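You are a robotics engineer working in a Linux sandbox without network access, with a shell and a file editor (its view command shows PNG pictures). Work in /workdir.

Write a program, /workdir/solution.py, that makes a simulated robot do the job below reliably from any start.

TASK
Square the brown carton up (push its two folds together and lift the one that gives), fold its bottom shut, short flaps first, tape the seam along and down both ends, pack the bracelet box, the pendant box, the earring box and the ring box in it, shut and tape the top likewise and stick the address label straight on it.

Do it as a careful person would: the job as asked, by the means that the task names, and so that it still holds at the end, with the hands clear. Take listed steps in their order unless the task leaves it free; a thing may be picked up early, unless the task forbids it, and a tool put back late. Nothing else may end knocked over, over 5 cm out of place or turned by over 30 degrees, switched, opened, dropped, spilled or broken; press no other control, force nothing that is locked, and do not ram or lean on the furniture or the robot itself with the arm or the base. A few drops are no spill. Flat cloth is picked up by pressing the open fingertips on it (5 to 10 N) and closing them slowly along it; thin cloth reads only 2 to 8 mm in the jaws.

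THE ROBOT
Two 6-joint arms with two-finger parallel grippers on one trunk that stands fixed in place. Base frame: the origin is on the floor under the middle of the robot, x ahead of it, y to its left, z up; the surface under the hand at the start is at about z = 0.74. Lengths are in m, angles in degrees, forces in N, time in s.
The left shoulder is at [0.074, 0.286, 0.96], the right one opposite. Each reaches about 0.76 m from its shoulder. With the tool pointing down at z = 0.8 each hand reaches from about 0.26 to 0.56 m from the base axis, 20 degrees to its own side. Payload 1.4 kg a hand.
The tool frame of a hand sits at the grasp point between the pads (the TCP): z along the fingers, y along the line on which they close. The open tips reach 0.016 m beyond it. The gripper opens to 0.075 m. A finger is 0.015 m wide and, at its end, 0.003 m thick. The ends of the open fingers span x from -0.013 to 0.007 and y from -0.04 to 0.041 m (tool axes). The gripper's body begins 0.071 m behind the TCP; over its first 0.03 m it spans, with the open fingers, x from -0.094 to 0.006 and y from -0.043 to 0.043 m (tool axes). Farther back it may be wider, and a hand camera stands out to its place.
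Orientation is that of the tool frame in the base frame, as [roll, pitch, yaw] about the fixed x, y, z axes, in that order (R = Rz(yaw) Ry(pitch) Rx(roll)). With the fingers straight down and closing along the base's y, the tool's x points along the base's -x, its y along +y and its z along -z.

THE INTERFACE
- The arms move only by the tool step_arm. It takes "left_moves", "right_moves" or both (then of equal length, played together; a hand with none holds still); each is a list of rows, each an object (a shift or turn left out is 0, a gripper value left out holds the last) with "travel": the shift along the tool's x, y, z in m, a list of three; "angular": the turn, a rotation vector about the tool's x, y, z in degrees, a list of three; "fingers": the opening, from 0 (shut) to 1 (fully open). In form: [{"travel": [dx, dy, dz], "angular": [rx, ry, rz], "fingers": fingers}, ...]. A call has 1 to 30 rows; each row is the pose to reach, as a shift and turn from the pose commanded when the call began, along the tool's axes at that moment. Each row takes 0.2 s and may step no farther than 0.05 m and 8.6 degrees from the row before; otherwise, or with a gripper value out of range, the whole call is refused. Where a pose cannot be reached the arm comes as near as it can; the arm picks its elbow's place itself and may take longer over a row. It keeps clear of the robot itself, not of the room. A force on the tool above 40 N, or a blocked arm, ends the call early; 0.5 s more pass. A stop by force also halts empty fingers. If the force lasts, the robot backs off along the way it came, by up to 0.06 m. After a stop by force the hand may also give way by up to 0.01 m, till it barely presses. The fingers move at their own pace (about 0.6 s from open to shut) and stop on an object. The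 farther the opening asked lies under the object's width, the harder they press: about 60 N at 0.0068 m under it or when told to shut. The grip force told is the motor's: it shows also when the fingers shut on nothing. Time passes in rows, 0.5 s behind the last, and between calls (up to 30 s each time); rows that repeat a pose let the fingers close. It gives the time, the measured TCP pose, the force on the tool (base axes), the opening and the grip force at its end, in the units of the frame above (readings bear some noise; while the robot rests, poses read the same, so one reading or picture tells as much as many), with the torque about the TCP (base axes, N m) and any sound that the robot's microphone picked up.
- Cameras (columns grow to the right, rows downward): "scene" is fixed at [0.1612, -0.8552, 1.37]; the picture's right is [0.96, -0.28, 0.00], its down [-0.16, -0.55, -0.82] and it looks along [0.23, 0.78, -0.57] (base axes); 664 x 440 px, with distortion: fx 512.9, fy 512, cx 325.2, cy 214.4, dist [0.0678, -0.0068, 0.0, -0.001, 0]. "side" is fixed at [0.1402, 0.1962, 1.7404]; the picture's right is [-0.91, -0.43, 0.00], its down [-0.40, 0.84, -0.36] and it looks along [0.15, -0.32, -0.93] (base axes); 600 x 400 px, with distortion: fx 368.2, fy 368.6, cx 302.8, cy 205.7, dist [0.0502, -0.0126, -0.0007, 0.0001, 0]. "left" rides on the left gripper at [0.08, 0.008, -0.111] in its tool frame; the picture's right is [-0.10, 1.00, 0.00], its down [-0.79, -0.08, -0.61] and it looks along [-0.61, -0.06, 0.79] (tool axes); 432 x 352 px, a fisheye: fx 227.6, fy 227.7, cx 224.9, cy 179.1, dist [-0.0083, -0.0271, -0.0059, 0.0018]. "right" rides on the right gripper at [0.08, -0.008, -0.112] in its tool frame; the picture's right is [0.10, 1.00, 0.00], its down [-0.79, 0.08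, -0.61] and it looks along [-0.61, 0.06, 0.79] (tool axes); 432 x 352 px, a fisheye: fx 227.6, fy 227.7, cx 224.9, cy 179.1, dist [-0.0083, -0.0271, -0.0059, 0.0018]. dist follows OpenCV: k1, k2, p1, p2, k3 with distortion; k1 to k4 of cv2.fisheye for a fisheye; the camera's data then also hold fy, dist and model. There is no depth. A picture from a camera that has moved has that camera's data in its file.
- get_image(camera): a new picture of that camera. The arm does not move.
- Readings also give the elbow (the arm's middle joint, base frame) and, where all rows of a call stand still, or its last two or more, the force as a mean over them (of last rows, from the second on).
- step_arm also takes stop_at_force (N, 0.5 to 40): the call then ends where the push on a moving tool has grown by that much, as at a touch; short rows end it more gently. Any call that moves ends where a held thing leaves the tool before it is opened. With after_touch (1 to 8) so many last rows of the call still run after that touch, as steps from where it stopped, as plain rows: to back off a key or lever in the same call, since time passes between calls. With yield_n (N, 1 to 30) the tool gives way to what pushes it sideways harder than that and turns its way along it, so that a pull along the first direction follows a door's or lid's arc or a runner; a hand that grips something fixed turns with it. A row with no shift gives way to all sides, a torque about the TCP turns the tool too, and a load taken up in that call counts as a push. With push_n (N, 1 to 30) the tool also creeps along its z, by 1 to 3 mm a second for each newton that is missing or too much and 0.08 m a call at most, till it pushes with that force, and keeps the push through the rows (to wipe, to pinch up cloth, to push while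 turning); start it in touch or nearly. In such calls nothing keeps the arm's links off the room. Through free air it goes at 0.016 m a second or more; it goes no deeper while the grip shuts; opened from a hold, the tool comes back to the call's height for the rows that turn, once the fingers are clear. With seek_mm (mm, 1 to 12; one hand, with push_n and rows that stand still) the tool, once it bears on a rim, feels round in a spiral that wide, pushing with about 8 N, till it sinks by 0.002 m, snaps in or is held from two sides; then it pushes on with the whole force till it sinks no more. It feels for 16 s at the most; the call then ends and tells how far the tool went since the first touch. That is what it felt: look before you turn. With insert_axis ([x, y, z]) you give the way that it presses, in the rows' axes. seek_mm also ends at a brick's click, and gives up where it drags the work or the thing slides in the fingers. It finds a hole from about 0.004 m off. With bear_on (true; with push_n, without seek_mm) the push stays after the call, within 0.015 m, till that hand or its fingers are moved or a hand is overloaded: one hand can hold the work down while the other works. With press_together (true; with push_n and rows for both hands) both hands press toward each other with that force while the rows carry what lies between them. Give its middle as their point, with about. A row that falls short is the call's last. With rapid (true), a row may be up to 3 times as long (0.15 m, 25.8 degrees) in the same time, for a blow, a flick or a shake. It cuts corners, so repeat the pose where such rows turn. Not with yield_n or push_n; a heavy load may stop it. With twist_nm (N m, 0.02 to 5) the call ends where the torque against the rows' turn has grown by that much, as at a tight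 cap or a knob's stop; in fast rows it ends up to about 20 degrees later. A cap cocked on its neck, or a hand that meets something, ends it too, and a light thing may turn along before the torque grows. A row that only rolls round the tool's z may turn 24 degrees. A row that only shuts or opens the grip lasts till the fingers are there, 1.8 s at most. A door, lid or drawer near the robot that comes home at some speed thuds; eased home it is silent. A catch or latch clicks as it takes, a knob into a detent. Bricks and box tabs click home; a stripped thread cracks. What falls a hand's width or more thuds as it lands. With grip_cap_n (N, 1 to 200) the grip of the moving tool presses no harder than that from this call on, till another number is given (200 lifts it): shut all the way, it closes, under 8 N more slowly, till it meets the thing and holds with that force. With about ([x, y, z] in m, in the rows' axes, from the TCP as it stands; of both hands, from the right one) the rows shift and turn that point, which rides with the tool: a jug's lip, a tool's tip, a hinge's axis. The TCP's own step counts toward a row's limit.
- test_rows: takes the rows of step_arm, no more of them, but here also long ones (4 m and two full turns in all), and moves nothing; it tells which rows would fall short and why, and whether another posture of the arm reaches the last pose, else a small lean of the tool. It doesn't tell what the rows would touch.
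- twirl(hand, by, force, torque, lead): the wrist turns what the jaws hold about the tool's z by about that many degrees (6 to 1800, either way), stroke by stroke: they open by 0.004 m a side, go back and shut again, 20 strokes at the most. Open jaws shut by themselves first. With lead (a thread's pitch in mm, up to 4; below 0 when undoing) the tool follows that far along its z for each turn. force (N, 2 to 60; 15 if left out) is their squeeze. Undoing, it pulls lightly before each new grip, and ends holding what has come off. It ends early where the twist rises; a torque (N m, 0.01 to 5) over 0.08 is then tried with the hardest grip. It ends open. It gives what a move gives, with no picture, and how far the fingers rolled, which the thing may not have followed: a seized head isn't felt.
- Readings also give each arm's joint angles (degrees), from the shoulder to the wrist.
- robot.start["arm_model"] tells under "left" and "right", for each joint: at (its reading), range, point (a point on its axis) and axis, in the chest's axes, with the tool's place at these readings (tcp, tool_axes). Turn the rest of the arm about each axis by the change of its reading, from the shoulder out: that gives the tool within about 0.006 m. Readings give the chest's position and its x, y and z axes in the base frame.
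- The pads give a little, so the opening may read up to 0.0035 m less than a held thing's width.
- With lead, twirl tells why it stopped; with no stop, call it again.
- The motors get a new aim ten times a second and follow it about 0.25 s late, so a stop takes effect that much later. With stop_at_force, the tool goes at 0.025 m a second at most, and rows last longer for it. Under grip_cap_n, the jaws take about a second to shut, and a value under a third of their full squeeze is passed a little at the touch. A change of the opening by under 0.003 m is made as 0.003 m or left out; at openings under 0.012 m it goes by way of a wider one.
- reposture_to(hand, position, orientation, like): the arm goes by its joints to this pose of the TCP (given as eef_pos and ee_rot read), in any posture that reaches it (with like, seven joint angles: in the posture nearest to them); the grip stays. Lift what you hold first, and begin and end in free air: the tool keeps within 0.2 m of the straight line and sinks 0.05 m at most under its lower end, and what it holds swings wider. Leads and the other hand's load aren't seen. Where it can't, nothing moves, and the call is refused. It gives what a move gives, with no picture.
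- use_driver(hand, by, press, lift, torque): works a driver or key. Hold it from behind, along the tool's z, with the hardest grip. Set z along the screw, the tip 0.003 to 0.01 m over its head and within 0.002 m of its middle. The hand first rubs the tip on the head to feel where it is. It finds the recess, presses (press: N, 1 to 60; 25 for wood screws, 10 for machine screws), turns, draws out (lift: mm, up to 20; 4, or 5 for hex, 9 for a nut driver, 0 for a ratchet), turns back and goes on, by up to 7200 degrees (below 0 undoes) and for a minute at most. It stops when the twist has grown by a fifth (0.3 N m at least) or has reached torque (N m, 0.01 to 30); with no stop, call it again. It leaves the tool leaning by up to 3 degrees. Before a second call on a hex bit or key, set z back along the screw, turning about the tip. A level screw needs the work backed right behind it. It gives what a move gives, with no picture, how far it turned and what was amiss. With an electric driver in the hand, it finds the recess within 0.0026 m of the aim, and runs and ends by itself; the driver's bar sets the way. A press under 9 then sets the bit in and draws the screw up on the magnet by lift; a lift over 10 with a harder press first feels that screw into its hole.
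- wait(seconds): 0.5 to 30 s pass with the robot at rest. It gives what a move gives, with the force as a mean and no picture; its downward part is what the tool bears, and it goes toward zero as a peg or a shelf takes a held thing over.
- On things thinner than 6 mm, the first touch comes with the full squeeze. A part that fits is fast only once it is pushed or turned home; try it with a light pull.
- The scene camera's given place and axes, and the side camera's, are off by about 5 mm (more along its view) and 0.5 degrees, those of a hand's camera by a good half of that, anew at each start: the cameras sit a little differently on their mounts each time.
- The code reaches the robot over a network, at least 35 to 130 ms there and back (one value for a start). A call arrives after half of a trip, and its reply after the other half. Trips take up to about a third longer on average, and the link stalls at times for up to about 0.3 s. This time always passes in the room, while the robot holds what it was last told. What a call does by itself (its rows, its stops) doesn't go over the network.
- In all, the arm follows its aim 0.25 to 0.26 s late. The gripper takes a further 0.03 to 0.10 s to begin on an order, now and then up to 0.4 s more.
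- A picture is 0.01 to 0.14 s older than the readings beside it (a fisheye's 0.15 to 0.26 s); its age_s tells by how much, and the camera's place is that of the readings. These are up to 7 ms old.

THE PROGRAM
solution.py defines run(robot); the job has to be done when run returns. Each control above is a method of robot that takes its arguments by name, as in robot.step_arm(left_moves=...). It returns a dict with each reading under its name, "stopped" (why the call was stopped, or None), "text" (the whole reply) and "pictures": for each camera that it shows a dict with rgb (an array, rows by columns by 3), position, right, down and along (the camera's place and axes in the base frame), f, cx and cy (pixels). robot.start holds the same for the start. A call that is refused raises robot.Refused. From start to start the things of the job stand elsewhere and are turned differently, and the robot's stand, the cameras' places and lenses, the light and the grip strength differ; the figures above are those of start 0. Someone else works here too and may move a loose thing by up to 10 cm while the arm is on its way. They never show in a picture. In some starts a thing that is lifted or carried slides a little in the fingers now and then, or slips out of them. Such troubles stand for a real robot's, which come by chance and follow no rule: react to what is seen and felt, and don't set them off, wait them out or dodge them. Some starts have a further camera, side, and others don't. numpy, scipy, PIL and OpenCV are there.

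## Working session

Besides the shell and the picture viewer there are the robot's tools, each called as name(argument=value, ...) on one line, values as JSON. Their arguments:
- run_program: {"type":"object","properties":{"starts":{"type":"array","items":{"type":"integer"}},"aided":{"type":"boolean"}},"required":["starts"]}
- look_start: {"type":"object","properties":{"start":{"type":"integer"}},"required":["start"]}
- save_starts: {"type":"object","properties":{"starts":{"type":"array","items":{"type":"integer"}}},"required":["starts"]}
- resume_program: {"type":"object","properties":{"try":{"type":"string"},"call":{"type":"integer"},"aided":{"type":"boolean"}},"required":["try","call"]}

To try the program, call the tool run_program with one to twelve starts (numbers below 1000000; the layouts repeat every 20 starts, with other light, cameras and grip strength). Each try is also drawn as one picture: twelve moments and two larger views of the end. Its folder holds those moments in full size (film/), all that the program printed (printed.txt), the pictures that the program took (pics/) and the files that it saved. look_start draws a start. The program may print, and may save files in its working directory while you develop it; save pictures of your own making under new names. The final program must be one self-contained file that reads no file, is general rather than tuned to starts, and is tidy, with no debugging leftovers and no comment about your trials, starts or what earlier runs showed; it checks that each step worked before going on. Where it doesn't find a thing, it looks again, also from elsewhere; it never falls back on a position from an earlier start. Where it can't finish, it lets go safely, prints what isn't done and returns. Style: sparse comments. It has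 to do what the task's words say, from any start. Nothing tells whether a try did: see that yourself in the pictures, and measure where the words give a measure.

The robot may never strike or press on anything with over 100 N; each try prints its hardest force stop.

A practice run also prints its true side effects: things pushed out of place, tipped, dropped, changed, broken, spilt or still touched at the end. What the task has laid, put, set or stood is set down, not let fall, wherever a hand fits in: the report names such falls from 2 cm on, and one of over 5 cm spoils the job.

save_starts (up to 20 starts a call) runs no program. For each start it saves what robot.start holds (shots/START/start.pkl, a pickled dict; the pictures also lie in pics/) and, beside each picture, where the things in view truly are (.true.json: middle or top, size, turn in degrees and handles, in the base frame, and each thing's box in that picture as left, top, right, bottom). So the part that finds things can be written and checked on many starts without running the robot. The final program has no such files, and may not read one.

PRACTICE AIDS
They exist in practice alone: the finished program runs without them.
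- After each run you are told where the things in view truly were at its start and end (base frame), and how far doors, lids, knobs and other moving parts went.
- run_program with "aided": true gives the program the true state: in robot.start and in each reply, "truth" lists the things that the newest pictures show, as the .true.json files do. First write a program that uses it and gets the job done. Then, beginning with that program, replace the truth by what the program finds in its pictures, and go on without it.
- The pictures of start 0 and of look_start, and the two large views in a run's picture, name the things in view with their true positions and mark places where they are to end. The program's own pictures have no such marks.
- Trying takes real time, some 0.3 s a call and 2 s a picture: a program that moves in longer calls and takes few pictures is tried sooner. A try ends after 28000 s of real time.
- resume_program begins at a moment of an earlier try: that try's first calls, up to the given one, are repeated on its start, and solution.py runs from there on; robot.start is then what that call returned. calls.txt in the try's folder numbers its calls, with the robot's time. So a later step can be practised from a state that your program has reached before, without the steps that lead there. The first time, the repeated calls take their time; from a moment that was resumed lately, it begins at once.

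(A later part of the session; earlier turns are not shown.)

View /workdir/v/board.png

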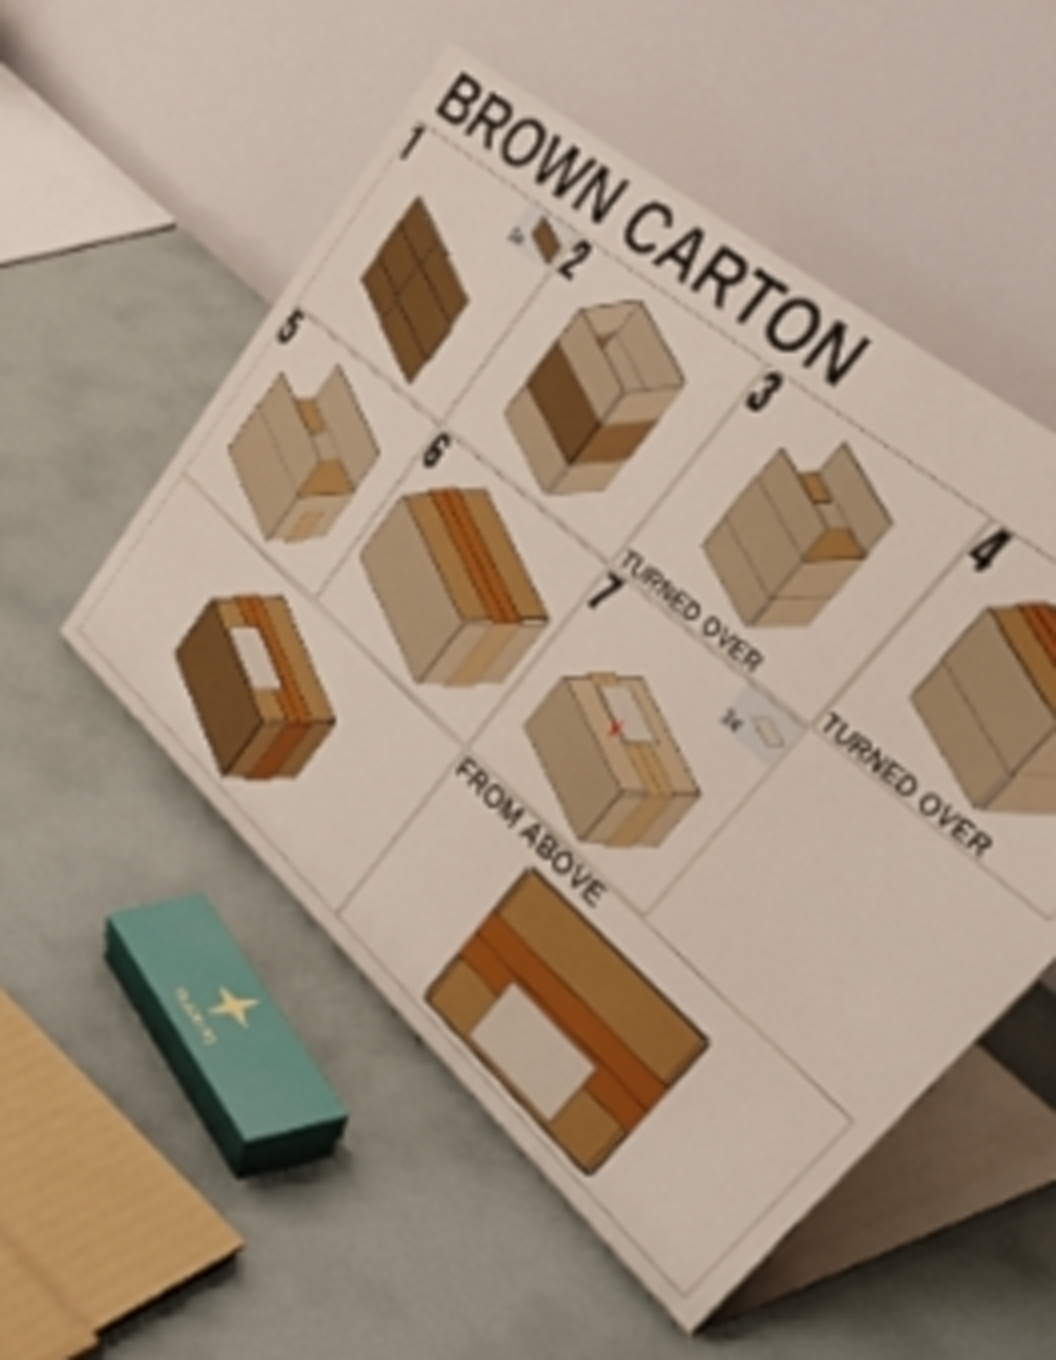

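```bash
cd /workdir; python3 -c "
import pickle, json, numpy as np, glob
names=set()
for i in range(20):
    T={}
    for f in glob.glob(f'shots/{i}/pics/*.true.json'):
        for t in json.load(open(f))['things']: T[t['name']]=t
    names|=set(T)
    s=pickle.load(open(f'shots/{i}/start.pkl','rb'))
    print(i, ' | '.join(f\"{n.replace('brown ','').replace(' box','')} {T[n]['centre'][:2]} {T[n].get('yaw')}\" for n in T if 'centre' in T[n] and 'wall' not in n and 'flap' not in n), [T[n]['now'] for n in T if 'now' in T[n] and 'wall' in n], T.get('brown carton inside'))
print(names)
for i in (1,5):
  T={}
  for f in glob.glob(f'shots/{i}/pics/*.true.json'):
        for t in json.load(open(f))['things']: T[t['name']]=t
  for n in T:
    if 'feeder' in n or 'tape' in n or 'gun' in n: print(T[n])
"
```

```text
0 carton [0.32, -0.175] -82.0 | bracelet [0.547, -0.076] 70.0 | pendant [0.292, 0.188] 79.0 | earring [0.271, -0.025] -85.0 | ring [0.353, 0.105] -112.0 | address label [0.505, 0.125] -80.0 [2.0, 178.0, 2.0] {'name': 'brown carton inside', 'top': [0.278, -0.181, 0.813], 'size': [0.188, 0.128], 'yaw': -82.0}
1 carton [0.479, -0.097] -118.0 | bracelet [0.665, -0.213] 64.0 | pendant [0.36, 0.153] 131.0 | earring [0.668, -0.007] 151.0 | ring [0.441, 0.302] 41.0 | address label [0.598, 0.128] -79.0 | label feeder [0.631, 0.135] -79.0 [178.0, 2.0] {'name': 'brown carton inside', 'top': [0.442, -0.077, 0.813], 'size': [0.188, 0.128], 'yaw': -118.0}
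2 carton [0.318, -0.079] -108.0 | bracelet [0.496, -0.176] 27.0 | pendant [0.208, 0.223] -54.0 | earring [0.356, 0.223] -62.0 | ring [0.274, 0.103] -108.0 | address label [0.485, 0.142] -94.0 | label feeder [0.518, 0.14] -94.0 [2.0, 178.0] {'name': 'brown carton inside', 'top': [0.278, -0.066, 0.813], 'size': [0.188, 0.128], 'yaw': -108.0}
3 carton [0.355, -0.157] -97.0 | bracelet [0.587, -0.077] -92.0 | pendant [0.275, 0.18] 67.0 | earring [0.352, 0.04] -28.0 | ring [0.262, 0.01] -89.0 | address label [0.529, 0.102] -71.0 [178.0, 2.0, 2.0] {'name': 'brown carton inside', 'top': [0.313, -0.152, 0.813], 'size': [0.188, 0.128], 'yaw': -97.0}
4 carton [0.361, -0.134] -99.0 | bracelet [0.549, -0.197] -97.0 | pendant [0.496, 0.187] -48.0 | earring [0.439, 0.031] -3.0 | ring [0.339, 0.198] 134.0 | address label [0.534, 0.011] -83.0 | care [0.425, 0.455] -90.0 [2.0, 178.0] {'name': 'brown carton inside', 'top': [0.319, -0.128, 0.813], 'size': [0.188, 0.128], 'yaw': -99.0}
5 bracelet [0.66, -0.25] -96.0 | pendant [0.452, 0.223] -17.0 | earring [0.46, 0.118] 123.0 | ring [0.354, 0.093] -120.0 | address label [0.619, 0.126] -60.0 [2.0, 178.0, 2.0] {'name': 'brown carton inside', 'top': [0.419, -0.13, 0.813], 'size': [0.188, 0.128], 'yaw': -81.0}
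6 bracelet [0.647, -0.183] 74.0 | pendant [0.446, 0.216] -179.0 | earring [0.628, 0.05] -37.0 | ring [0.332, 0.187] 105.0 | address label [0.598, 0.185] -90.0 [178.0, 2.0, 2.0] {'name': 'brown carton inside', 'top': [0.423, -0.02, 0.813], 'size': [0.188, 0.128], 'yaw': -90.0}
7 carton [0.339, -0.139] -98.0 | bracelet [0.544, -0.09] -156.0 | pendant [0.288, 0.217] -174.0 | earring [0.422, 0.039] -173.0 | ring [0.311, 0.108] -140.0 | address label [0.501, 0.055] -90.0 | label feeder [0.534, 0.054] -90.0 [2.0, 178.0] {'name': 'brown carton inside', 'top': [0.298, -0.133, 0.813], 'size': [0.188, 0.128], 'yaw': -98.0}
8 carton [0.415, -0.17] -90.0 | bracelet [0.6, -0.24] -88.0 | pendant [0.588, -0.088] -180.0 | earring [0.335, 0.187] 80.0 | ring [0.381, 0.097] 13.0 | address label [0.548, 0.035] -90.0 | care [0.425, 0.405] -90.0 [2.0, 178.0, 2.0] {'name': 'brown carton inside', 'top': [0.373, -0.17, 0.813], 'size': [0.188, 0.128], 'yaw': -90.0}
9 bracelet [0.537, -0.121] -98.0 | pendant [0.326, 0.285] -139.0 | earring [0.567, -0.006] -116.0 | ring [0.275, 0.166] -162.0 | address label [0.478, 0.196] -88.0 | label feeder [0.511, 0.198] -88.0 [178.0, 2.0, 2.0] {'name': 'brown carton inside', 'top': [0.34, -0.037, 0.813], 'size': [0.188, 0.128], 'yaw': -99.0}
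10 bracelet [0.536, -0.262] 118.0 | pendant [0.284, 0.085] 54.0 | earring [0.391, 0.112] -40.0 | ring [0.236, -0.021] -162.0 | address label [0.511, 0.008] -94.0 [178.0, 2.0, 2.0] {'name': 'brown carton inside', 'top': [0.299, -0.155, 0.813], 'size': [0.188, 0.128], 'yaw': -94.0}
11 carton [0.415, -0.17] -90.0 | bracelet [0.599, -0.145] -96.0 | pendant [0.306, 0.123] -33.0 | earring [0.414, 0.147] -12.0 | ring [0.305, -0.039] -9.0 | address label [0.548, 0.035] -90.0 | care [0.425, 0.405] -90.0 [178.0, 2.0] {'name': 'brown carton inside', 'top': [0.373, -0.17, 0.813], 'size': [0.188, 0.128], 'yaw': -90.0}
12 carton [0.398, -0.075] -79.0 | bracelet [0.581, 0.0] -80.0 | pendant [0.303, 0.257] -172.0 | earring [0.413, 0.269] 12.0 | ring [0.282, 0.06] -93.0 | address label [0.497, 0.198] -92.0 | care [0.375, 0.505] -90.0 [2.0, 178.0] {'name': 'brown carton inside', 'top': [0.356, -0.083, 0.813], 'size': [0.188, 0.128], 'yaw': -79.0}
13 carton [0.315, -0.07] -90.0 | bracelet [0.511, -0.198] 160.0 | pendant [0.492, -0.004] -122.0 | earring [0.367, 0.262] 177.0 | ring [0.205, 0.209] 5.0 | address label [0.448, 0.135] -90.0 | label feeder [0.481, 0.135] -90.0 [2.0, 178.0] {'name': 'brown carton inside', 'top': [0.273, -0.07, 0.813], 'size': [0.188, 0.128], 'yaw': -90.0}
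14 carton [0.332, -0.198] -88.0 | bracelet [0.55, -0.308] -44.0 | pendant [0.343, 0.067] -12.0 | earring [0.577, -0.171] 14.0 | ring [0.282, -0.042] -115.0 | address label [0.494, 0.075] -110.0 | care [0.375, 0.405] -90.0 [178.0, 2.0, 2.0] {'name': 'brown carton inside', 'top': [0.29, -0.199, 0.813], 'size': [0.188, 0.128], 'yaw': -88.0}
15 carton [0.374, -0.056] -87.0 | bracelet [0.573, -0.144] -53.0 | pendant [0.277, 0.172] 65.0 | earring [0.379, 0.131] 77.0 | ring [0.598, 0.003] -8.0 | address label [0.486, 0.19] -109.0 | care [0.375, 0.505] -90.0 [178.0, 2.0] {'name': 'brown carton inside', 'top': [0.332, -0.058, 0.813], 'size': [0.188, 0.128], 'yaw': -87.0}
16 carton [0.365, -0.17] -90.0 | bracelet [0.563, -0.256] 39.0 | pendant [0.255, 0.058] 97.0 | earring [0.403, 0.016] 21.0 | ring [0.326, 0.179] -25.0 | address label [0.498, 0.035] -90.0 [178.0, 2.0, 2.0] {'name': 'brown carton inside', 'top': [0.323, -0.17, 0.813], 'size': [0.188, 0.128], 'yaw': -90.0}
17 carton [0.468, -0.131] -91.0 | bracelet [0.666, -0.05] 44.0 | pendant [0.543, 0.116] 130.0 | earring [0.398, 0.126] -22.0 | ring [0.356, 0.236] -83.0 | address label [0.639, 0.101] -88.0 | care [0.475, 0.455] -90.0 [2.0, 178.0, 2.0] {'name': 'brown carton inside', 'top': [0.426, -0.131, 0.813], 'size': [0.188, 0.128], 'yaw': -91.0}
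18 bracelet [0.56, -0.132] -127.0 | pendant [0.353, 0.193] -76.0 | earring [0.252, 0.193] -61.0 | ring [0.568, -0.012] 10.0 | address label [0.509, 0.215] -92.0 [178.0, 2.0, 2.0] {'name': 'brown carton inside', 'top': [0.332, -0.037, 0.813], 'size': [0.188, 0.128], 'yaw': -107.0}
19 carton [0.449, -0.116] -83.0 | bracelet [0.647, -0.224] -71.0 | pendant [0.369, 0.066] -122.0 | earring [0.517, 0.175] 105.0 | ring [0.421, 0.182] -91.0 | address label [0.619, 0.124] -83.0 | care [0.475, 0.455] -90.0 [2.0, 178.0] {'name': 'brown carton inside', 'top': [0.407, -0.121, 0.813], 'size': [0.188, 0.128], 'yaw': -83.0}
{'brown carton', 'brown carton back wall', 'bracelet box', 'brown carton left top flap', 'label feeder', 'address label', 'brown carton left wall', 'brown carton inside', 'brown carton right wall', 'earring box', 'care box', 'brown carton left bottom flap', 'brown carton front bottom flap', 'ring box', 'brown carton right top flap', 'pendant box', 'brown carton back bottom flap', 'brown carton right bottom flap', 'brown carton back top flap', 'brown carton front top flap'}
{'name': 'label feeder', 'centre': [0.631, 0.135, 0.777], 'size': [0.12, 0.118, 0.075], 'yaw': -79.0, 'tilt': 0, 'foot_top_z': [0.74, 0.815], 'box': [227, 210, 293, 263]}
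```

```bash
cd /workdir; cat > solution.py <<'EOF'
import numpy as np, os, sys, time
from scipy.spatial.transform import Rotation as Rot

def pose(r,h):
    return np.array(r[h+'_eef_pos']), Rot.from_euler('xyz', r[h+'_ee_rot'], degrees=True).as_matrix()

def rows(p0,R0,p1,R1,f=None):
    d=R0.T@(p1-p0); w=Rot.from_matrix(R0.T@R1).as_rotvec(degrees=True)
    n=int(max(np.linalg.norm(d)/0.04,np.linalg.norm(w)/8,1))+1
    out=[]
    for i in range(1,n+1):
        r={'travel':list(d*i/n),'angular':list(w*i/n)}
        if f is not None: r['fingers']=f
        out.append(r)
    return out

def E(r,p,y): return Rot.from_euler('xyz',[r,p,y],degrees=True).as_matrix()

def run(robot):
    print(os.getcwd(), os.listdir('.'), [a for a in dir(robot) if not a.startswith('_')])
    s=robot.start
    print(s.get('truth'))
    p,R=pose(s,'right')
    p1=np.array([0.33,-0.47,0.93]);R1=E(180,0,180)
    rr=rows(p,R,p1,R1)
    t=time.time()
    print(robot.test_rows(right_moves=rr))
    r=robot.step_arm(right_moves=rr)
    print(time.time()-t)
    print({k:v for k,v in r.items() if k not in('pictures','truth')}, list(r['pictures']))
    for c in ('right','scene','side'):
        t=time.time()
        r=robot.get_image(camera=c)
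        print(time.time()-t, r['text'], list(r), [x['name'] for x in r.get('truth',[])])
    p2=np.array([0.42,-0.52,0.86]);R2=E(180,0,180)
    r=robot.step_arm(right_moves=rows(p1,R1,p2,R2)); print(r['text'])
    r=robot.get_image(camera='right')
    print(r.get('truth'))
EOF
```

```text
(no output)
```

run_program(starts=[0], aided=true)

```text
start 0: the program ran to its end; ended at 4 s after 7 calls; force stops 0; side effects: none; picture: runs/002_start0/film.png
truly, at the start (base frame, m): brown carton middle [0.32, -0.175, 0.742], turned -82.0 degrees; bracelet box middle [0.547, -0.076, 0.753], turned 70.0 degrees; brown carton inside top [0.278, -0.181, 0.813], turned -82.0 degrees; pendant box middle [0.292, 0.188, 0.755], turned 79.0 degrees; earring box middle [0.271, -0.025, 0.754], turned -85.0 degrees; ring box middle [0.353, 0.105, 0.759], turned -112.0 degrees; address label middle [0.505, 0.125, 0.815], turned -80.0 degrees; brown carton left wall middle [0.316, -0.145, 0.748], turned to 2.0 degrees (shut 90.0, open 0.0); brown carton back wall middle [0.338, -0.314, 0.751], turned to 178.0 degrees (shut 90.0, open 0.0); brown carton front top flap middle [0.403, -0.164, 0.742], turned to 0.0 degrees (shut 90.0, open 0.0); brown carton left top flap middle [0.395, -0.134, 0.748], turned to 0.0 degrees (shut 90.0, open 0.0); brown carton front bottom flap middle [0.237, -0.186, 0.742], turned to 0.0 degrees (shut 90.0, open 0.0); brown carton left bottom flap middle [0.236, -0.156, 0.748], turned to 0.0 degrees (shut 90.0, open 0.0); brown carton back top flap middle [0.421, -0.302, 0.751], turned to 0.0 degrees (shut 90.0, open 0.0); brown carton back bottom flap middle [0.255, -0.325, 0.751], turned to 0.0 degrees (shut 90.0, open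 0.0); brown carton right wall middle [0.342, -0.344, 0.744], turned to 2.0 degrees (shut 90.0, open 0.0)
truly, at the end (base frame, m): brown carton middle [0.32, -0.175, 0.742], turned -82.0 degrees; bracelet box middle [0.547, -0.076, 0.753], turned 70.0 degrees; brown carton inside top [0.278, -0.181, 0.813], turned -82.0 degrees; pendant box middle [0.292, 0.188, 0.755], turned 79.0 degrees; earring box middle [0.271, -0.025, 0.754], turned -85.0 degrees; ring box middle [0.353, 0.105, 0.759], turned -112.0 degrees; address label middle [0.505, 0.125, 0.815], turned -80.0 degrees; red tape gun middle [0.38, -0.505, 0.769], turned 8.0 degrees; brown carton right top flap middle [0.421, -0.333, 0.744], turned to -0.0 degrees (shut 90.0, open 0.0); brown carton right wall middle [0.342, -0.344, 0.744], turned to 2.0 degrees (shut 90.0, open 0.0); brown carton back top flap middle [0.421, -0.302, 0.751], turned to 0.0 degrees (shut 90.0, open 0.0); brown carton back wall middle [0.338, -0.314, 0.751], turned to 178.0 degrees (shut 90.0, open 0.0); brown carton right bottom flap middle [0.263, -0.354, 0.744], turned to -0.0 degrees (shut 90.0, open 0.0); brown carton back bottom flap middle [0.255, -0.325, 0.751], turned to 0.0 degrees (shut 90.0, open 0.0); brown carton left wall middle [0.316, -0.145, 0.748], turned to 2.0 degrees (shut 90.0, open 0.0); brown carton left bottom flap middle [0.236, -0.156, 0.748], turned to 0.0 degrees (shut 90.0, open 0.0)
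truly, parts that move: brown carton left wall turns from 90 (shut) to 0 (open) degrees: 2 at the start, 2 to 2 on the way, 2 at the end; brown carton back wall turns from 90 (shut) to 0 (open) degrees: 178 at the start, 178 to 178 on the way, 178 at the end; brown carton front top flap turns from 90 (shut) to 0 (open) degrees: 0 at the start, 0 to 0 on the way, 0 at the end; brown carton left top flap turns from 90 (shut) to 0 (open) degrees: 0 at the start, 0 to 0 on the way, 0 at the end; brown carton front bottom flap turns from 90 (shut) to 0 (open) degrees: 0 at the start, 0 to 0 on the way, 0 at the end; brown carton left bottom flap turns from 90 (shut) to 0 (open) degrees: 0 at the start, 0 to 0 on the way, 0 at the end; brown carton back top flap turns from 90 (shut) to 0 (open) degrees: 0 at the start, 0 to 0 on the way, 0 at the end; brown carton back bottom flap turns from 90 (shut) to 0 (open) degrees: 0 at the start, 0 to 0 on the way, 0 at the end
ize': [0.188, 0.128], 'yaw': -82.0}, {'name': 'pendant box', 'centre': [0.292, 0.188, 0.755], 'size': [0.056, 0.08, 0.03], 'yaw': 79.0, 'tilt': 0, 'foot_top_z': [0.74, 0.77]}, {'name': 'earring box', 'centre': [0.271, -0.025, 0.754], 'size': [0.052, 0.066, 0.028], 'yaw': -85.0, 'tilt': 0, 'foot_top_z': [0.74, 0.768]}, {'name': 'ring box', 'centre': [0.353, 0.105, 0.759], 'size': [0.05, 0.05, 0.038], 'yaw': -112.0, 'tilt': 0, 'foot_top_z': [0.74, 0.778]}, {'name': 'address label', 'centre': [0.505, 0.125, 0.815], 'size': [0.06, 0.1, 0.0], 'yaw': -80.0, 'tilt': 0, 'foot_top_z': [0.814, 0.816]}, {'name': 'red tape gun', 'centre': [0.38, -0.505, 0.769], 'size': [0.307, 0.125, 0.058], 'yaw': 8.0, 'tilt': 0, 'foot_top_z': [0.74, 0.798], 'handles': [[0.29, -0.536, 0.769]]}, {'name': 'brown carton right top flap', 'centre':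 [0.421, -0.333, 0.744], 'handles': [[0.449, -0.329, 0.744]], 'moves': 'turns', 'axis': [0.13, -0.99, 0.03], 'pivot': [0.386, -0.338, 0.744], 'now': -0.0, 'shut_open': [90.0, 0.0]}, {'name': 'brown carton right wall', 'centre': [0.342, -0.344, 0.744], 'moves': 'turns', 'axis': [-0.99, -0.13, 0.0], 'pivot': [0.333, -0.274, 0.743], 'now': 2.0, 'shut_open': [90.0, 0.0]}, {'name': 'brown carton back top flap', 'centre': [0.421, -0.302, 0.751], 'handles': [[0.448, -0.299, 0.751]], 'moves': 'turns', 'axis': [-0.13, 0.99, 0.0], 'pivot': [0.386, -0.307, 0.751], 'now': 0.0, 'shut_open': [90.0, 0.0]}, {'name': 'brown carton back wall', 'centre': [0.338, -0.314, 0.751], 'moves': 'turns', 'axis': [-0.99, -0.13, 0.0], 'pivot': [0.352, -0.413, 0.749], 'now': 178.0, 'shut_open': [90.0, 0.0]}, {'name': 'brown carton right bottom flap', 'centre': [0.263, -0.354, 0.744], 'handles': [[0.233, -0.336, 0.743]], 'moves': 'turns', 'axis': [-0.13, 0.99, -0.03], 'pivot': [0.298, -0.349, 0.744], 'now': -0.0, 'shut_open': [90.0, 0.0]}, {'name': 'brown carton back bottom flap', 'centre': [0.255, -0.325, 0.751], 'handles': [[0.232, -0.36, 0.751]], 'moves': 'turns', 'axis': [0.13, -0.99, 0.0], 'pivot': [0.291, -0.32, 0.751], 'now': 0.0, 'shut_open': [90.0, 0.0]}, {'name': 'brown carton left wall', 'centre': [0.316, -0.145, 0.748], 'moves': 'turns', 'axis': [-0.99, -0.13, 0.0], 'pivot': [0.325, -0.214, 0.749], 'now': 2.0, 'shut_open': [90.0, 0.0]}, {'name': 'brown carton left bottom flap', 'centre': [0.236, -0.156, 0.748], 'handles': [[0.212, -0.181, 0.749]], 'moves': 'turns', 'axis': [0.13, -0.99, 0.03], 'pivot': [0.272, -0.151, 0.748], 'now': 0.0, 'shut_open': [90.0, 0.0]}]
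```

```bash
cd /workdir; ls -R runs/002_start0 | head -40; cat runs/002_start0/calls.txt | cut -c1-300; cut -c1-2500 runs/002_start0/printed.txt | grep -v "^\[{'name"
```

```text
runs/002_start0:
calls.txt
film
film.png
pics
printed.txt
solution.py

runs/002_start0/film:
00_0s.png
01_0s.png
02_0s.png
03_2s.png
04_2s.png
05_2s.png
06_2s.png
07_2s.png
08_2s.png
09_4s.png
10_4s.png
11_4s.png

runs/002_start0/pics:
000_left.json
000_left.png
000_right.json
000_right.png
000_scene.json
000_scene.png
000_side.json
000_side.png
003_right.json
003_right.png
004_scene.json
004_scene.png
005_side.json
005_side.png
007_right.json
007_right.png
1 0.1 s test_rows
2 2.0 s step_arm
3 2.1 s get_image
4 2.2 s get_image
5 2.3 s get_image
6 3.7 s step_arm
7 3.8 s get_image
/workdir/runs/002_start0 ['.link', 'solution.py', 'printed.txt', 'pics'] ['Refused', 'start']
{'stopped': None, 'text': 'every row is in reach', 'every row is in reach': '', 'truth': [{'name': 'brown carton', 'centre': [0.32, -0.175, 0.742], 'size': [0.2, 0.096, 0.004], 'yaw': -82.0, 'tilt': 0, 'foot_top_z': [0.74, 0.743]}, {'name': 'bracelet box', 'centre': [0.547, -0.076, 0.753], 'size': [0.12, 0.042, 0.026], 'yaw': 70.0, 'tilt': 0, 'foot_top_z': [0.74, 0.766]}, {'name': 'brown carton inside', 'top': [0.278, -0.181, 0.813], 'size': [0.188, 0.128], 'yaw': -82.0}, {'name': 'pendant box', 'centre': [0.292, 0.188, 0.755], 'size': [0.056, 0.08, 0.03], 'yaw': 79.0, 'tilt': 0, 'foot_top_z': [0.74, 0.77]}, {'name': 'earring box', 'centre': [0.271, -0.025, 0.754], 'size': [0.052, 0.066, 0.028], 'yaw': -85.0, 'tilt': 0, 'foot_top_z': [0.74, 0.768]}, {'name': 'ring box', 'centre': [0.353, 0.105, 0.759], 'size': [0.05, 0.05, 0.038], 'yaw': -112.0, 'tilt': 0, 'foot_top_z': [0.74, 0.778]}, {'name': 'address label', 'centre': [0.505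, 0.125, 0.815], 'size': [0.06, 0.1, 0.0], 'yaw': -80.0, 'tilt': 0, 'foot_top_z': [0.814, 0.816]}, {'name': 'brown carton left wall', 'centre': [0.316, -0.145, 0.748], 'moves': 'turns', 'axis': [-0.99, -0.13, 0.0], 'pivot': [0.325, -0.214, 0.749], 'now': 2.0, 'shut_open': [90.0, 0.0]}, {'name': 'brown carton back wall', 'centre': [0.338, -0.314, 0.751], 'moves': 'turns', 'axis': [-0.99, -0.13, 0.0], 'pivot': [0.352, -0.413, 0.749], 'now': 178.0, 'shut_open': [90.0, 0.0]}, {'name': 'brown carton front top flap', 'centre': [0.403, -0.164, 0.742], 'handles': [[0.43, -0.16, 0.742]], 'moves': 'turns', 'axis': [0.13, -0.99, 0.0], 'pivot': [0.367, -0.168, 0.742], 'now': 0.0, 'shut_open': [90.0, 0.0]}, {'name': 'brown carton left top flap', 'centre': [0.395, -0.134, 0.748], 'handles': [[0.422, -0.131, 0.748]], 'moves': 'turns', 'axis': [-0.13, 0.99, -0.03], 'pivot': [0.359, -0.139, 0.748], 'now': 0.0, 'shut_open': [90.0, 0.0]}, {'name': 'brown carton front bottom flap', 'centre': [0.237, -0.186, 0.742], 'handles': [[0.205, -0.158, 0.742]], 'moves': 'turns', 'axis': [-0.13, 0.99, 0.0], 'pivot': [0.272, -0.181, 0.742], 'now': 0.0, 'shut_open': [90.0, 0.0]}, {'name': 'brown carton left bottom flap', 'centre': [0.236, -0.156, 0.748], 'handles': [[0.212, -0.181, 0.749]], 'moves': 'turns', 'axis': [0.13, -0.99, 0.03], 'pivot': [0.272, -0.151, 0.748], 'now': 0.0, 'shut_open': [90.0, 0.0]}, {'name': 'brown carton back top flap', 'centre': [0.421, -0.302, 0.751], 'handles': [[0.448, -0.299, 0.751]], 'moves': 'turns', 'axis': [-0.13, 0.99, 0.0], 'pivo
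2.2967214584350586
{'stopped': None, 'text': "time: 2.0\nleft_eef_pos: [0.2658, 0.0442, 0.9568]\nleft_ee_rot: [-178.9, -0.2, 179.2]\nleft_ft_force: [0.5, -0.6, -0.2]\nleft_moment: [0.02, -0.02, -0.01]\nleft_grip_width: 0.0749\nleft_finger_force: 0.1\nleft_joint angles: [45.3, 18.5, 0.0, 88.4, 72.6, 89.1, 44.5]\nleft_elbow: [0.133, 0.226, 1.2099]\nright_eef_pos: [0.3243, -0.4645, 0.9307]\nright_ee_rot: [179.7, -0.5, 178.3]\nright_ft_force: [-6.4, 3.0, -2.4]\nright_moment: [0.12, 0.03, -0.13]\nright_grip_width: 0.0749\nright_finger_force: 0.1\nright_joint angles: [-28.3, 18.5, 0.0, 94.4, 67.8, 90.0, -26.6]\nright_elbow: [0.1511, -0.349, 1.2101]\nright joints allow a turn about the tool's z of: [150.0, -90.0]\nchest position: [0.0, -0.0001, 0.96]\nchest axes: [[1.0, 0.0, 0.0], [0.0, 1.0, 0.0001], [0.0, -0.0001, 1.0]]", 'time': 2.0, 'left_eef_pos': [0.2658, 0.0442, 0.9568], 'left_ee_rot': [-178.9, -0.2, 179.2], 'left_ft_force': [0.5, -0.6, -0.2], 'left_moment': [0.02, -0.02, -0.01], 'left_grip_width': 0.0749, 'left_finger_force': 0.1, 'left_joint angles': [45.3, 18.5, 0.0, 88.4, 72.6, 89.1, 44.5], 'left_elbow': [0.133, 0.226, 1.2099], 'right_eef_pos': [0.3243, -0.4645, 0.9307], 'right_ee_rot': [179.7, -0.5, 178.3], 'right_ft_force': [-6.4, 3.0, -2.4], 'right_moment': [0.12, 0.03, -0.13], 'right_grip_width': 0.0749, 'right_finger_force': 0.1, 'right_joint angles': [-28.3, 18.5, 0.0, 94.4, 67.8, 90.0, -26.6], 'right_elbow': [0.1511, -0.349, 1.2101], "right joints allow a turn about the tool's z of": [150.0, -90.0], 'chest position': [0.0, -0.0001, 0.96], 'chest axes': [[1.0, 0.0, 0.0], [0.0, 1.0, 0.0001], [0.0, -0.0001, 1.0]]} []
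1.1948480606079102 taken ['stopped', 'text', 'taken', 'truth', 'pictures'] ['brown carton', 'bracelet box', 'brown carton inside', 'pendant box', 'earring box', 'ring box', 'address label', 'red tape gun', 'brown carton right wall', 'brown carton right bottom flap', 'brown carton back wall', 'brown carton back bottom flap', 'brown carton right top flap', 'brown carton back top flap', 'brown carton left wall', 'brown carton left bottom flap']
0.8827939033508301 taken ['stopped', 'text', 'taken', 'truth', 'pictures'] ['brown carton', 'bracelet box', 'brown carton inside', 'pendant box', 'earring box', 'ring box', 'address label', 'red tape gun', 'brown carton right wall', 'brown carton right bottom flap', 'brown carton back wall', 'brown carton back bottom flap', 'brown carton right top flap', 'brown carton back top flap', 'brown carton left wall', 'brown carton left bottom flap']
0.6827728748321533 taken ['stopped', 'text', 'taken', 'truth', 'pictures'] ['brown carton', 'bracelet box', 'brown carton inside', 'pendant box', 'earring box', 'ring box', 'address label', 'red tape gun', 'brown carton right wall', 'brown carton right bottom flap', 'brown carton back wall', 'brown carton back bottom flap', 'brown carton right top flap', 'brown carton back top flap', 'brown carton left wall', 'brown carton left bottom flap']
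time: 3.7
left_eef_pos: [0.2658, 0.0442, 0.9568]
left_ee_rot: [-178.9, -0.2, 179.2]
left_ft_force: [0.7, -0.4, -0.3]
left_moment: [0.01, 0.01, -0.01]
left_grip_width: 0.0749
left_finger_force: 0.1
left_joint angles: [45.3, 18.5, 0.0, 88.4, 72.6, 89.1, 44.5]
left_elbow: [0.133, 0.226, 1.2099]
right_eef_pos: [0.418, -0.5183, 0.862]
right_ee_rot: [-180.0, 0.1, 179.3]
right_ft_force: [-8.8, 5.7, -2.8]
right_moment: [-0.03, 0.0, -0.07]
right_grip_width: 0.0749
right_finger_force: 0.1
right_joint angles: [-28.6, 45.6, 0.0, 67.9, 66.5, 90.0, -27.9]
right_elbow: [0.2428, -0.4, 1.1451]
right joints allow a turn about the tool's z of: [150.0, -90.0]
chest position: [0.0, 0.0, 0.96]
chest axes: [[1.0, 0.0, 0.0], [0.0, 1.0, 0.0], [0.0, 0.0, 1.0]]
```

```bash
cd /workdir; cat > show.py <<'EOF'
#!/usr/bin/env python3
"""show.py out scale cols file[:x0,y0,x1,y1] ... -> v/out.png"""
import sys, cv2, numpy as np, os
out, scale, cols = sys.argv[1], float(sys.argv[2]), int(sys.argv[3])
ims=[]
for a in sys.argv[4:]:
    f,_,c=a.partition(':')
    im=cv2.imread(f)
    if im is None: print('missing',f); continue
    if c:
        x0,y0,x1,y1=map(int,c.split(',')); im=im[y0:y1,x0:x1]
    g=np.percentile(im,97)
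    im=np.clip((im/ max(g,1)*0.92)**0.75*255,0,255).astype(np.uint8)
    im=cv2.resize(im,None,fx=scale,fy=scale,interpolation=cv2.INTER_CUBIC if scale>1 else cv2.INTER_AREA)
    cv2.putText(im,os.path.basename(f)[:-4],(3,14),0,0.5,(0,255,255),1)
    ims.append(im)
H=max(i.shape[0] for i in ims);W=max(i.shape[1] for i in ims)
ims=[np.pad(i,((0,H-i.shape[0]),(0,W-i.shape[1]),(0,0))) for i in ims]
while len(ims)%cols: ims.append(ims[0]*0)
cv2.imwrite(f'/workdir/v/{out}.png',np.vstack([np.hstack(ims[r:r+cols]) for r in range(0,len(ims),cols)]))
EOF
chmod +x show.py; P=runs/002_start0/pics; ./show.py a 1.8 2 $P/003_right.png $P/007_right.png $P/004_scene.png:230,90,662,440 $P/005_side.png:100,0,532,352
```

```text
(no output)
```

View /workdir/v/a.png

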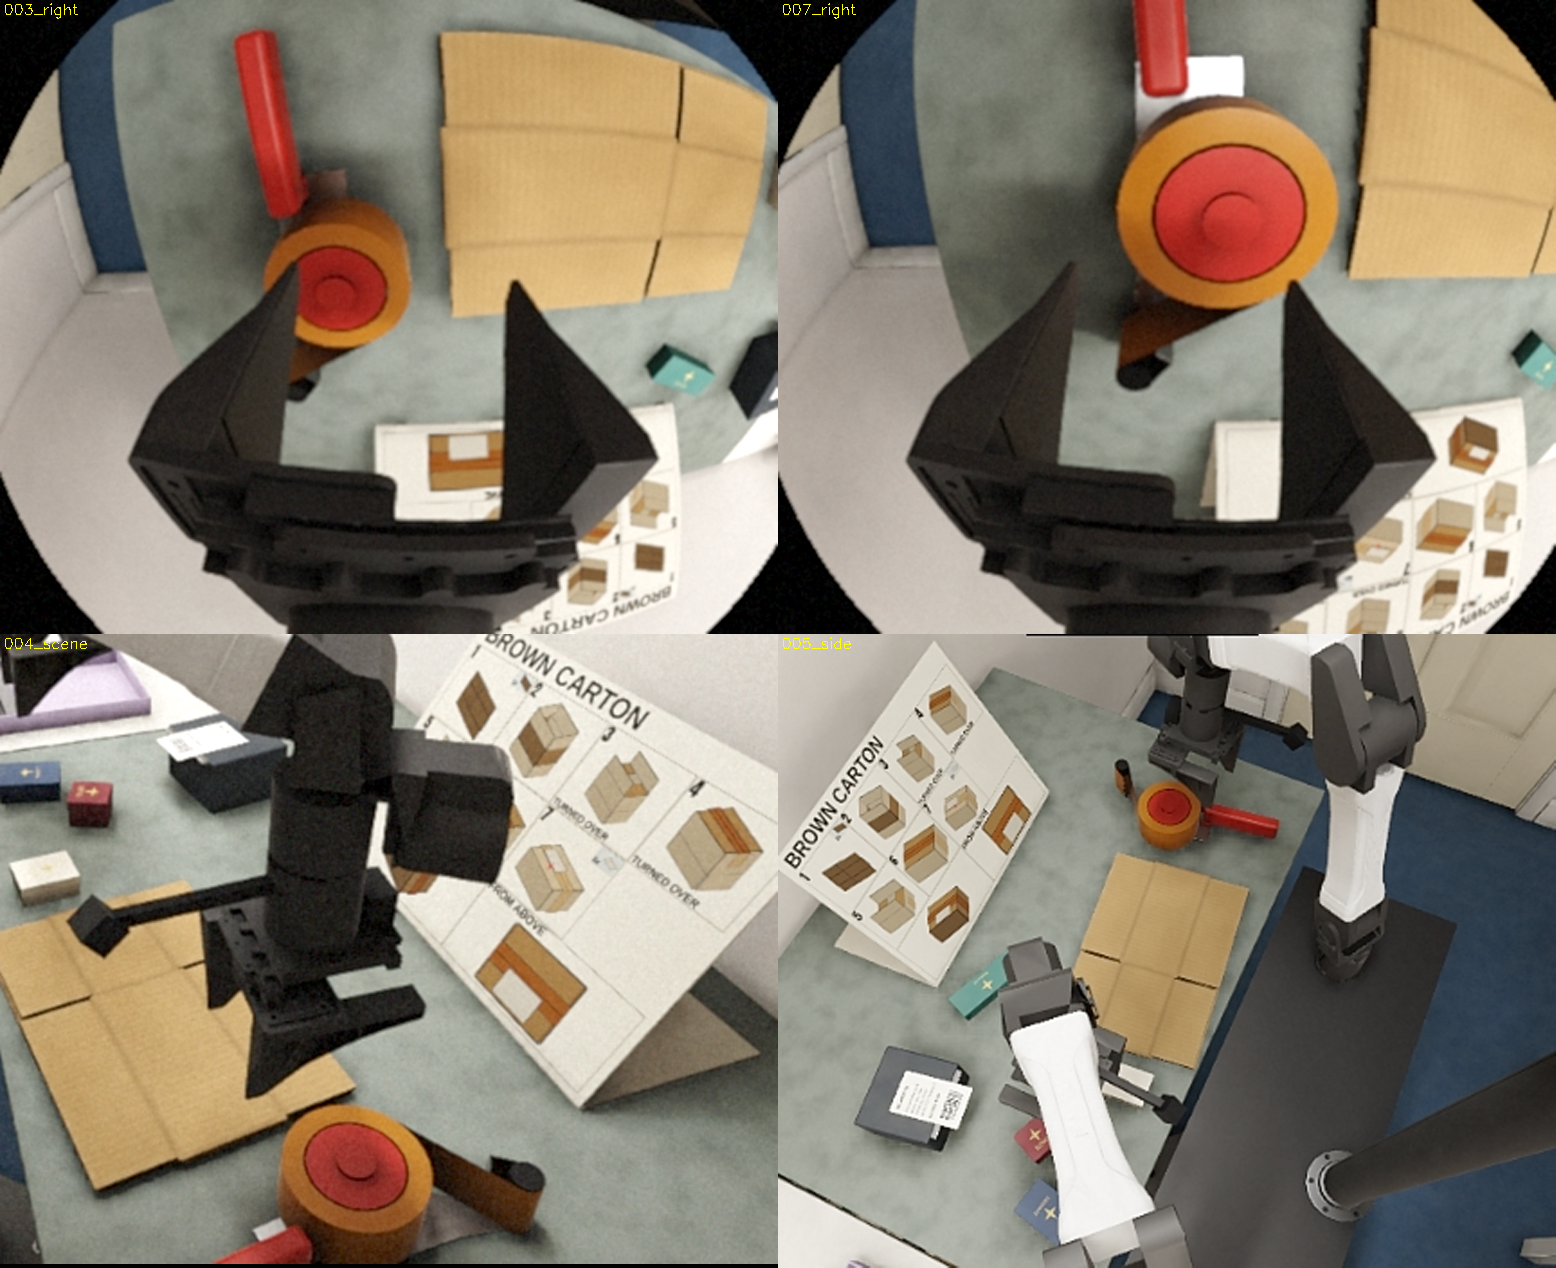

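```bash
cd /workdir; mkdir -p src; cat > src/base.py <<'EOF'
import numpy as np
import cv2
from scipy.optimize import least_squares
from scipy.spatial.transform import Rotation as Rot

TABLE = 0.74
X, Y, Z = np.eye(3)
HANDS = ('left', 'right')


class Failed(Exception):
    pass


def vec(*a):
    return np.array(a, float)


def unit(v):
    return np.asarray(v, float) / np.linalg.norm(v)


def turn(axis, deg):
    return Rot.from_rotvec(unit(axis) * np.radians(deg)).as_matrix()


def rotvec(R):
    return Rot.from_matrix(R).as_rotvec(degrees=True)


def wrap(a, period=360.0):
    return (a + period / 2) % period - period / 2


def frame(R=np.eye(3), p=(0, 0, 0)):
    T = np.eye(4)
    T[:3, :3], T[:3, 3] = R, p
    return T


def inv(T):
    return frame(T[:3, :3].T, -T[:3, :3].T @ T[:3, 3])


def at(T, pts):
    return np.asarray(pts, float) @ T[:3, :3].T + T[:3, 3]


def shifted(T, d):
    return frame(T[:3, :3], T[:3, 3] + d)


def tool(p, z, x):
    """Tool pose with the fingers along z and the camera side towards x."""
    z = unit(z)
    x = unit(np.asarray(x, float) - z * np.dot(x, z))
    return frame(np.column_stack([x, np.cross(z, x), z]), p)


def down(p, yaw=0.0):
    return tool(p, -Z, turn(Z, yaw) @ -X)


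def blend(A, B, s):
    w = Rot.from_matrix(A[:3, :3].T @ B[:3, :3]).as_rotvec()
    return frame(A[:3, :3] @ Rot.from_rotvec(w * s).as_matrix(), A[:3, 3] + s * (B[:3, 3] - A[:3, 3]))


def apart(A, B):
    return np.linalg.norm(A[:3, 3] - B[:3, 3]), np.linalg.norm(rotvec(A[:3, :3].T @ B[:3, :3]))


class Kinematics:
    JOINTS = [0, 1, 3, 4, 5, 6]

    def __init__(self, model, chest):
        pick = lambda key: np.array(model[key], float)[self.JOINTS]
        self.q0, self.limits = pick('at'), pick('range')
        self.points = pick('point') + chest
        self.axes = np.array([unit(a) for a in pick('axis')])
        axes = Rot.from_matrix(np.array(model['tool_axes']).T).as_matrix()
        self.tcp = frame(axes, np.array(model['tcp']) + chest)
        self.cross = [np.cross(np.eye(3), a) for a in self.axes]

    def chain(self, q):
        T, links = np.eye(4), []
        for K, p, a in zip(self.cross, self.points, np.radians(q - self.q0)):
            R = np.eye(3) + np.sin(a) * K + (1 - np.cos(a)) * K @ K
            T = T @ frame(R, p - R @ p)
            links.append(T)
        return links

    def forward(self, q):
        return self.chain(q)[-1] @ self.tcp

    def jacobian(self, q):
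        links = self.chain(q)
        T = links[-1] @ self.tcp
        axes = np.array([L[:3, :3] @ a for L, a in zip(links, self.axes)])
        points = np.array([at(L, p) for L, p in zip(links, self.points)])
        return T, np.vstack([np.cross(axes, T[:3, 3] - points).T, axes.T])

    def solve(self, goal, q, margin=2.0):
        """Joint angles nearest to q for a pose, and the remaining miss in metres."""
        q = np.array(q, float)
        weight = vec(1, 1, 1, 0.2, 0.2, 0.2)
        for _ in range(40):
            T, J = self.jacobian(q)
            e = weight * np.r_[goal[:3, 3] - T[:3, 3], np.radians(rotvec(goal[:3, :3] @ T[:3, :3].T))]
            if np.linalg.norm(e) < 2e-4:
                break
            J = J * weight[:, None]
            step = np.degrees(np.linalg.solve(J.T @ J + 1e-4 * np.eye(6), J.T @ e))
            step *= min(1.0, 25 / np.abs(step).max())
            q = np.clip(q + step, self.limits[:, 0] + margin, self.limits[:, 1] - margin)
        return q, np.linalg.norm(e)


class View:
    """One picture with its camera model; T is the camera's pose (right, down, along)."""

    def __init__(self, pic):
        self.rgb = np.ascontiguousarray(pic['rgb'])
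        R = np.column_stack([pic['right'], pic['down'], pic['along']])
        self.T = frame(Rot.from_matrix(R).as_matrix(), pic['position'])
        self.f = vec(pic['f'], pic.get('fy', pic['f']))
        self.c = vec(pic['cx'], pic['cy'])
        self.dist = np.array(pic.get('dist', np.zeros(5)), float)
        self.fisheye = pic.get('model') == 'fisheye'

    def project(self, pts, T=None):
        p = at(inv(self.T if T is None else T), pts)
        k = self.dist
        if self.fisheye:
            r = np.maximum(np.hypot(p[..., 0], p[..., 1]), 1e-9)
            t = np.minimum(np.arctan2(r, p[..., 2]), 1.35)
            s = t * t
            xy = p[..., :2] * (t * (1 + s * (k[0] + s * (k[1] + s * (k[2] + s * k[3])))) / r)[..., None]
        else:
            x, y = (p[..., i] / np.maximum(p[..., 2], 1e-3) for i in (0, 1))
            s = np.minimum(x * x + y * y, 2.0)
            g = 1 + s * (k[0] + s * (k[1] + s * k[4]))
            xy = np.stack([x * g + 2 * k[2] * x * y + k[3] * (s + 2 * x * x),
                           y * g + 2 * k[3] * x * y + k[2] * (s + 2 * y * y)], -1)
        return xy * self.f + self.c

    def rays(self, px):
        xy = ((np.asarray(px, float) - self.c) / self.f).reshape(-1, 1, 2)
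        undo = cv2.fisheye.undistortPoints if self.fisheye else cv2.undistortPoints
        xy = undo(xy, np.eye(3), self.dist).reshape(-1, 2)
        d = np.column_stack([xy, np.ones(len(xy))]) @ self.T[:3, :3].T
        return d / np.linalg.norm(d, axis=1, keepdims=True)

    def on_level(self, px, z):
        d = self.rays(px)
        return self.T[:3, 3] + d * ((z - self.T[2, 3]) / d[:, 2:])


class Arms:
    """Moves the hands by absolute poses and keeps track of what they were last told."""

    def __init__(self, robot):
        self.robot, self.reply = robot, robot.start
        self.kin = {h: Kinematics(robot.start['arm_model'][h], vec(*robot.start['chest position'])) for h in HANDS}
        self.told = {h: self.pose(h) for h in HANDS}

    def pose(self, hand):
        R = Rot.from_euler('xyz', self.reply[hand + '_ee_rot'], degrees=True).as_matrix()
        return frame(R, self.reply[hand + '_eef_pos'])

    def joints(self, hand):
        return np.array(self.reply[hand + '_joint angles'])[Kinematics.JOINTS]

    def width(self, hand):
        return self.reply[hand + '_grip_width']

    def force(self, hand):
        return vec(*self.reply[hand + '_ft_force'])

    def look(self, camera):
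        return View(self.robot.get_image(camera=camera)['pictures'][camera])

    def wait(self, seconds=0.5):
        self.reply = self.robot.wait(seconds=seconds)

    def play(self, paths, fingers=None, **options):
        """Runs lists of poses, one a row; returns why the motion stopped, or None."""
        n = max(len(p) for p in paths.values())
        for first in range(0, n, 20 if n > 30 else 30):
            last = min(n, first + (20 if n > 30 else 30))
            rows = {}
            for hand, path in paths.items():
                origin, rows[hand + '_moves'] = inv(self.told[hand]), []
                for i in range(first, last):
                    D = origin @ path[min(i, len(path) - 1)]
                    row = {'travel': D[:3, 3].tolist(), 'angular': rotvec(D[:3, :3]).tolist()}
                    if fingers and fingers.get(hand) is not None:
                        row['fingers'] = float(np.clip(fingers[hand] / 0.075, 0, 1))
                    rows[hand + '_moves'].append(row)
            self.reply = self.robot.step_arm(**rows, **options)
            for hand, path in paths.items():
                self.told[hand] = path[min(last, len(path)) - 1]
            if self.reply['stopped']:
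                for hand in paths:
                    self.told[hand] = self.pose(hand)
                return self.reply['stopped']
        return None

    def go(self, speed=0.2, spin=40.0, fingers=None, hold=0, **kw):
        """Moves one or both hands through waypoints, side by side, at speed (m/s) and spin (deg/s)."""
        ways = {h: kw.pop(h) for h in HANDS if h in kw}
        ways = {h: [self.told[h]] + (list(w) if isinstance(w, list) else [w]) for h, w in ways.items()}
        legs = max(len(w) for w in ways.values()) - 1
        ways = {h: w + w[-1:] * (legs + 1 - len(w)) for h, w in ways.items()}
        cost = [max(max(apart(w[i], w[i + 1]) / vec(speed, spin)) for w in ways.values()) / 0.2 + 1e-6
                for i in range(legs)]
        ends = np.r_[0, np.cumsum(cost)]
        marks = np.interp(np.linspace(0, ends[-1], int(np.ceil(ends[-1])) + 1)[1:], ends, np.arange(legs + 1))
        paths = {}
        for hand, w in ways.items():
            index = np.minimum(marks.astype(int), legs - 1)
            paths[hand] = [blend(w[i], w[i + 1], s - i) for i, s in zip(index, marks)] + w[-1:] * hold
        if fingers is not None and not isinstance(fingers, dict):
            fingers = dict.fromkeys(ways, fingers)
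        return self.play(paths, fingers, **kw)

    def grip(self, hand, opening, **options):
        return self.play({hand: [self.told[hand]]}, {hand: opening}, **options)
EOF
cat > src/dev.py <<'EOF'

import pickle as _pk
np.set_printoptions(precision=4, suppress=True, linewidth=200)
CAM = {'right': frame(np.array([[0.10, 1.0, 0.0], [-0.79, 0.08, -0.61], [-0.61, 0.06, 0.79]]).T, (0.08, -0.008, -0.112)),
       'left': frame(np.array([[-0.10, 1.0, 0.0], [-0.79, -0.08, -0.61], [-0.61, -0.06, 0.79]]).T, (0.08, 0.008, -0.111))}
for _h in CAM: CAM[_h][:3, :3] = Rot.from_matrix(CAM[_h][:3, :3]).as_matrix()


def truth(A):
    return {t['name'].replace('brown carton ', ''): t for t in A.reply.get('truth', [])}


def st(A, tag='', hands=HANDS):
    s = f"[{A.reply['time']:.1f}] {tag} stop={A.reply['stopped']}"
    for h in hands:
        d = A.pose(h)[:3, 3] - A.told[h][:3, 3]
        s += f" | {h[0]} p{np.round(A.pose(h)[:3,3],3)} lag{np.round(d*1000).astype(int)} {apart(A.pose(h),A.told[h])[1]:.1f}d F{np.round(A.force(h)).astype(int)} w{A.width(h)*1000:.1f}"
    for k in A.reply:
        if 'sound' in k or 'hear' in k or 'micro' in k: s += f" {k}:{A.reply[k]}"
    print(s)


def look_pose(hand, target, dist, direction, up):
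    """tool pose whose camera looks at target along direction"""
    a = unit(direction); d = unit(-np.asarray(up, float) + a * np.dot(up, a))
    return frame(np.column_stack([np.cross(d, a), d, a]), np.asarray(target) - a * dist) @ inv(CAM[hand])
EOF
cat > mk.sh <<'EOF'
#!/bin/bash
# mk.sh part... : concatenates src parts into solution.py
cd /workdir; : > solution.py
for p in "$@"; do cat src/$p.py >> solution.py; echo >> solution.py; done
python3 -m py_compile solution.py
EOF
chmod +x mk.sh
cat > lib.py <<'EOF'
import pickle, json, glob, os, sys
for _p in ('base','dev'): exec(open(f'/workdir/src/{_p}.py').read())
def start(i): return pickle.load(open(f'/workdir/shots/{i}/start.pkl','rb'))
def loadview(f):
    d=json.load(open(f[:-4]+'.json')); d['rgb']=cv2.imread(f)[:,:,::-1]; return View(d)
_s=start(0)
KIN={h:Kinematics(_s['arm_model'][h],vec(0,0,0.96)) for h in HANDS}
def ik(h,T,q=None):
    best=None
    for q0 in ([q] if q is not None else [KIN[h].q0, vec(0,50,70,0,90,0), vec(0,50,70,60,30,0), vec(0,50,70,60,150,0),vec(0,50,70,60,90,90),vec(0,50,70,60,90,-90)]):
        r=KIN[h].solve(T,q0)
        if best is None or r[1]<best[1]: best=r
        if r[1]<3e-4: break
    return best
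EOF
python3 -c "
exec(open('lib.py').read())
k=KIN['right']
print(k.forward(vec(-28.6,45.6,67.9,66.5,90,-27.9)))
for h in HANDS:
  s=start(0);v=View(s['pictures'][h]);R=Rot.from_euler('xyz', s[h+'_ee_rot'], degrees=True).as_matrix()
  print(inv(frame(R,s[h+'_eef_pos']))@v.T)
for z in (0.76,0.85,0.95,1.0,1.05,1.1):
  print(z,[ (r) for r in np.round(np.arange(0.1,0.8,0.025),3) if ik('right',down((0.06+r,-0.3,z)))[1]<1e-3][::1000], [ (r) for r in np.round(np.arange(0.1,0.8,0.025),3) if ik('right',down((0.06+r,-0.3,z)))[1]<1e-3][-1:])
"

```

```text
[[-0.9999  0.0123  0.      0.4174]
 [ 0.0123  0.9999  0.     -0.5183]
 [-0.      0.     -1.      0.8617]
 [ 0.      0.      0.      1.    ]]
[[-0.0981 -0.7886 -0.6071  0.0803]
 [ 0.9952 -0.0781 -0.0593  0.0074]
 [-0.0007 -0.61    0.7924 -0.1107]
 [ 0.      0.      0.      1.    ]]
[[ 0.0969 -0.7879 -0.6082  0.0803]
 [ 0.9953  0.0765  0.0594 -0.0078]
 [-0.0003 -0.6111  0.7916 -0.1113]
 [ 0.      0.      0.      1.    ]]
0.76 [np.float64(0.1)] [np.float64(0.475)]
0.85 [np.float64(0.1)] [np.float64(0.45)]
0.95 [np.float64(0.1)] [np.float64(0.4)]
1.0 [np.float64(0.125)] [np.float64(0.325)]
1.05 [] []
1.1 [] []
```

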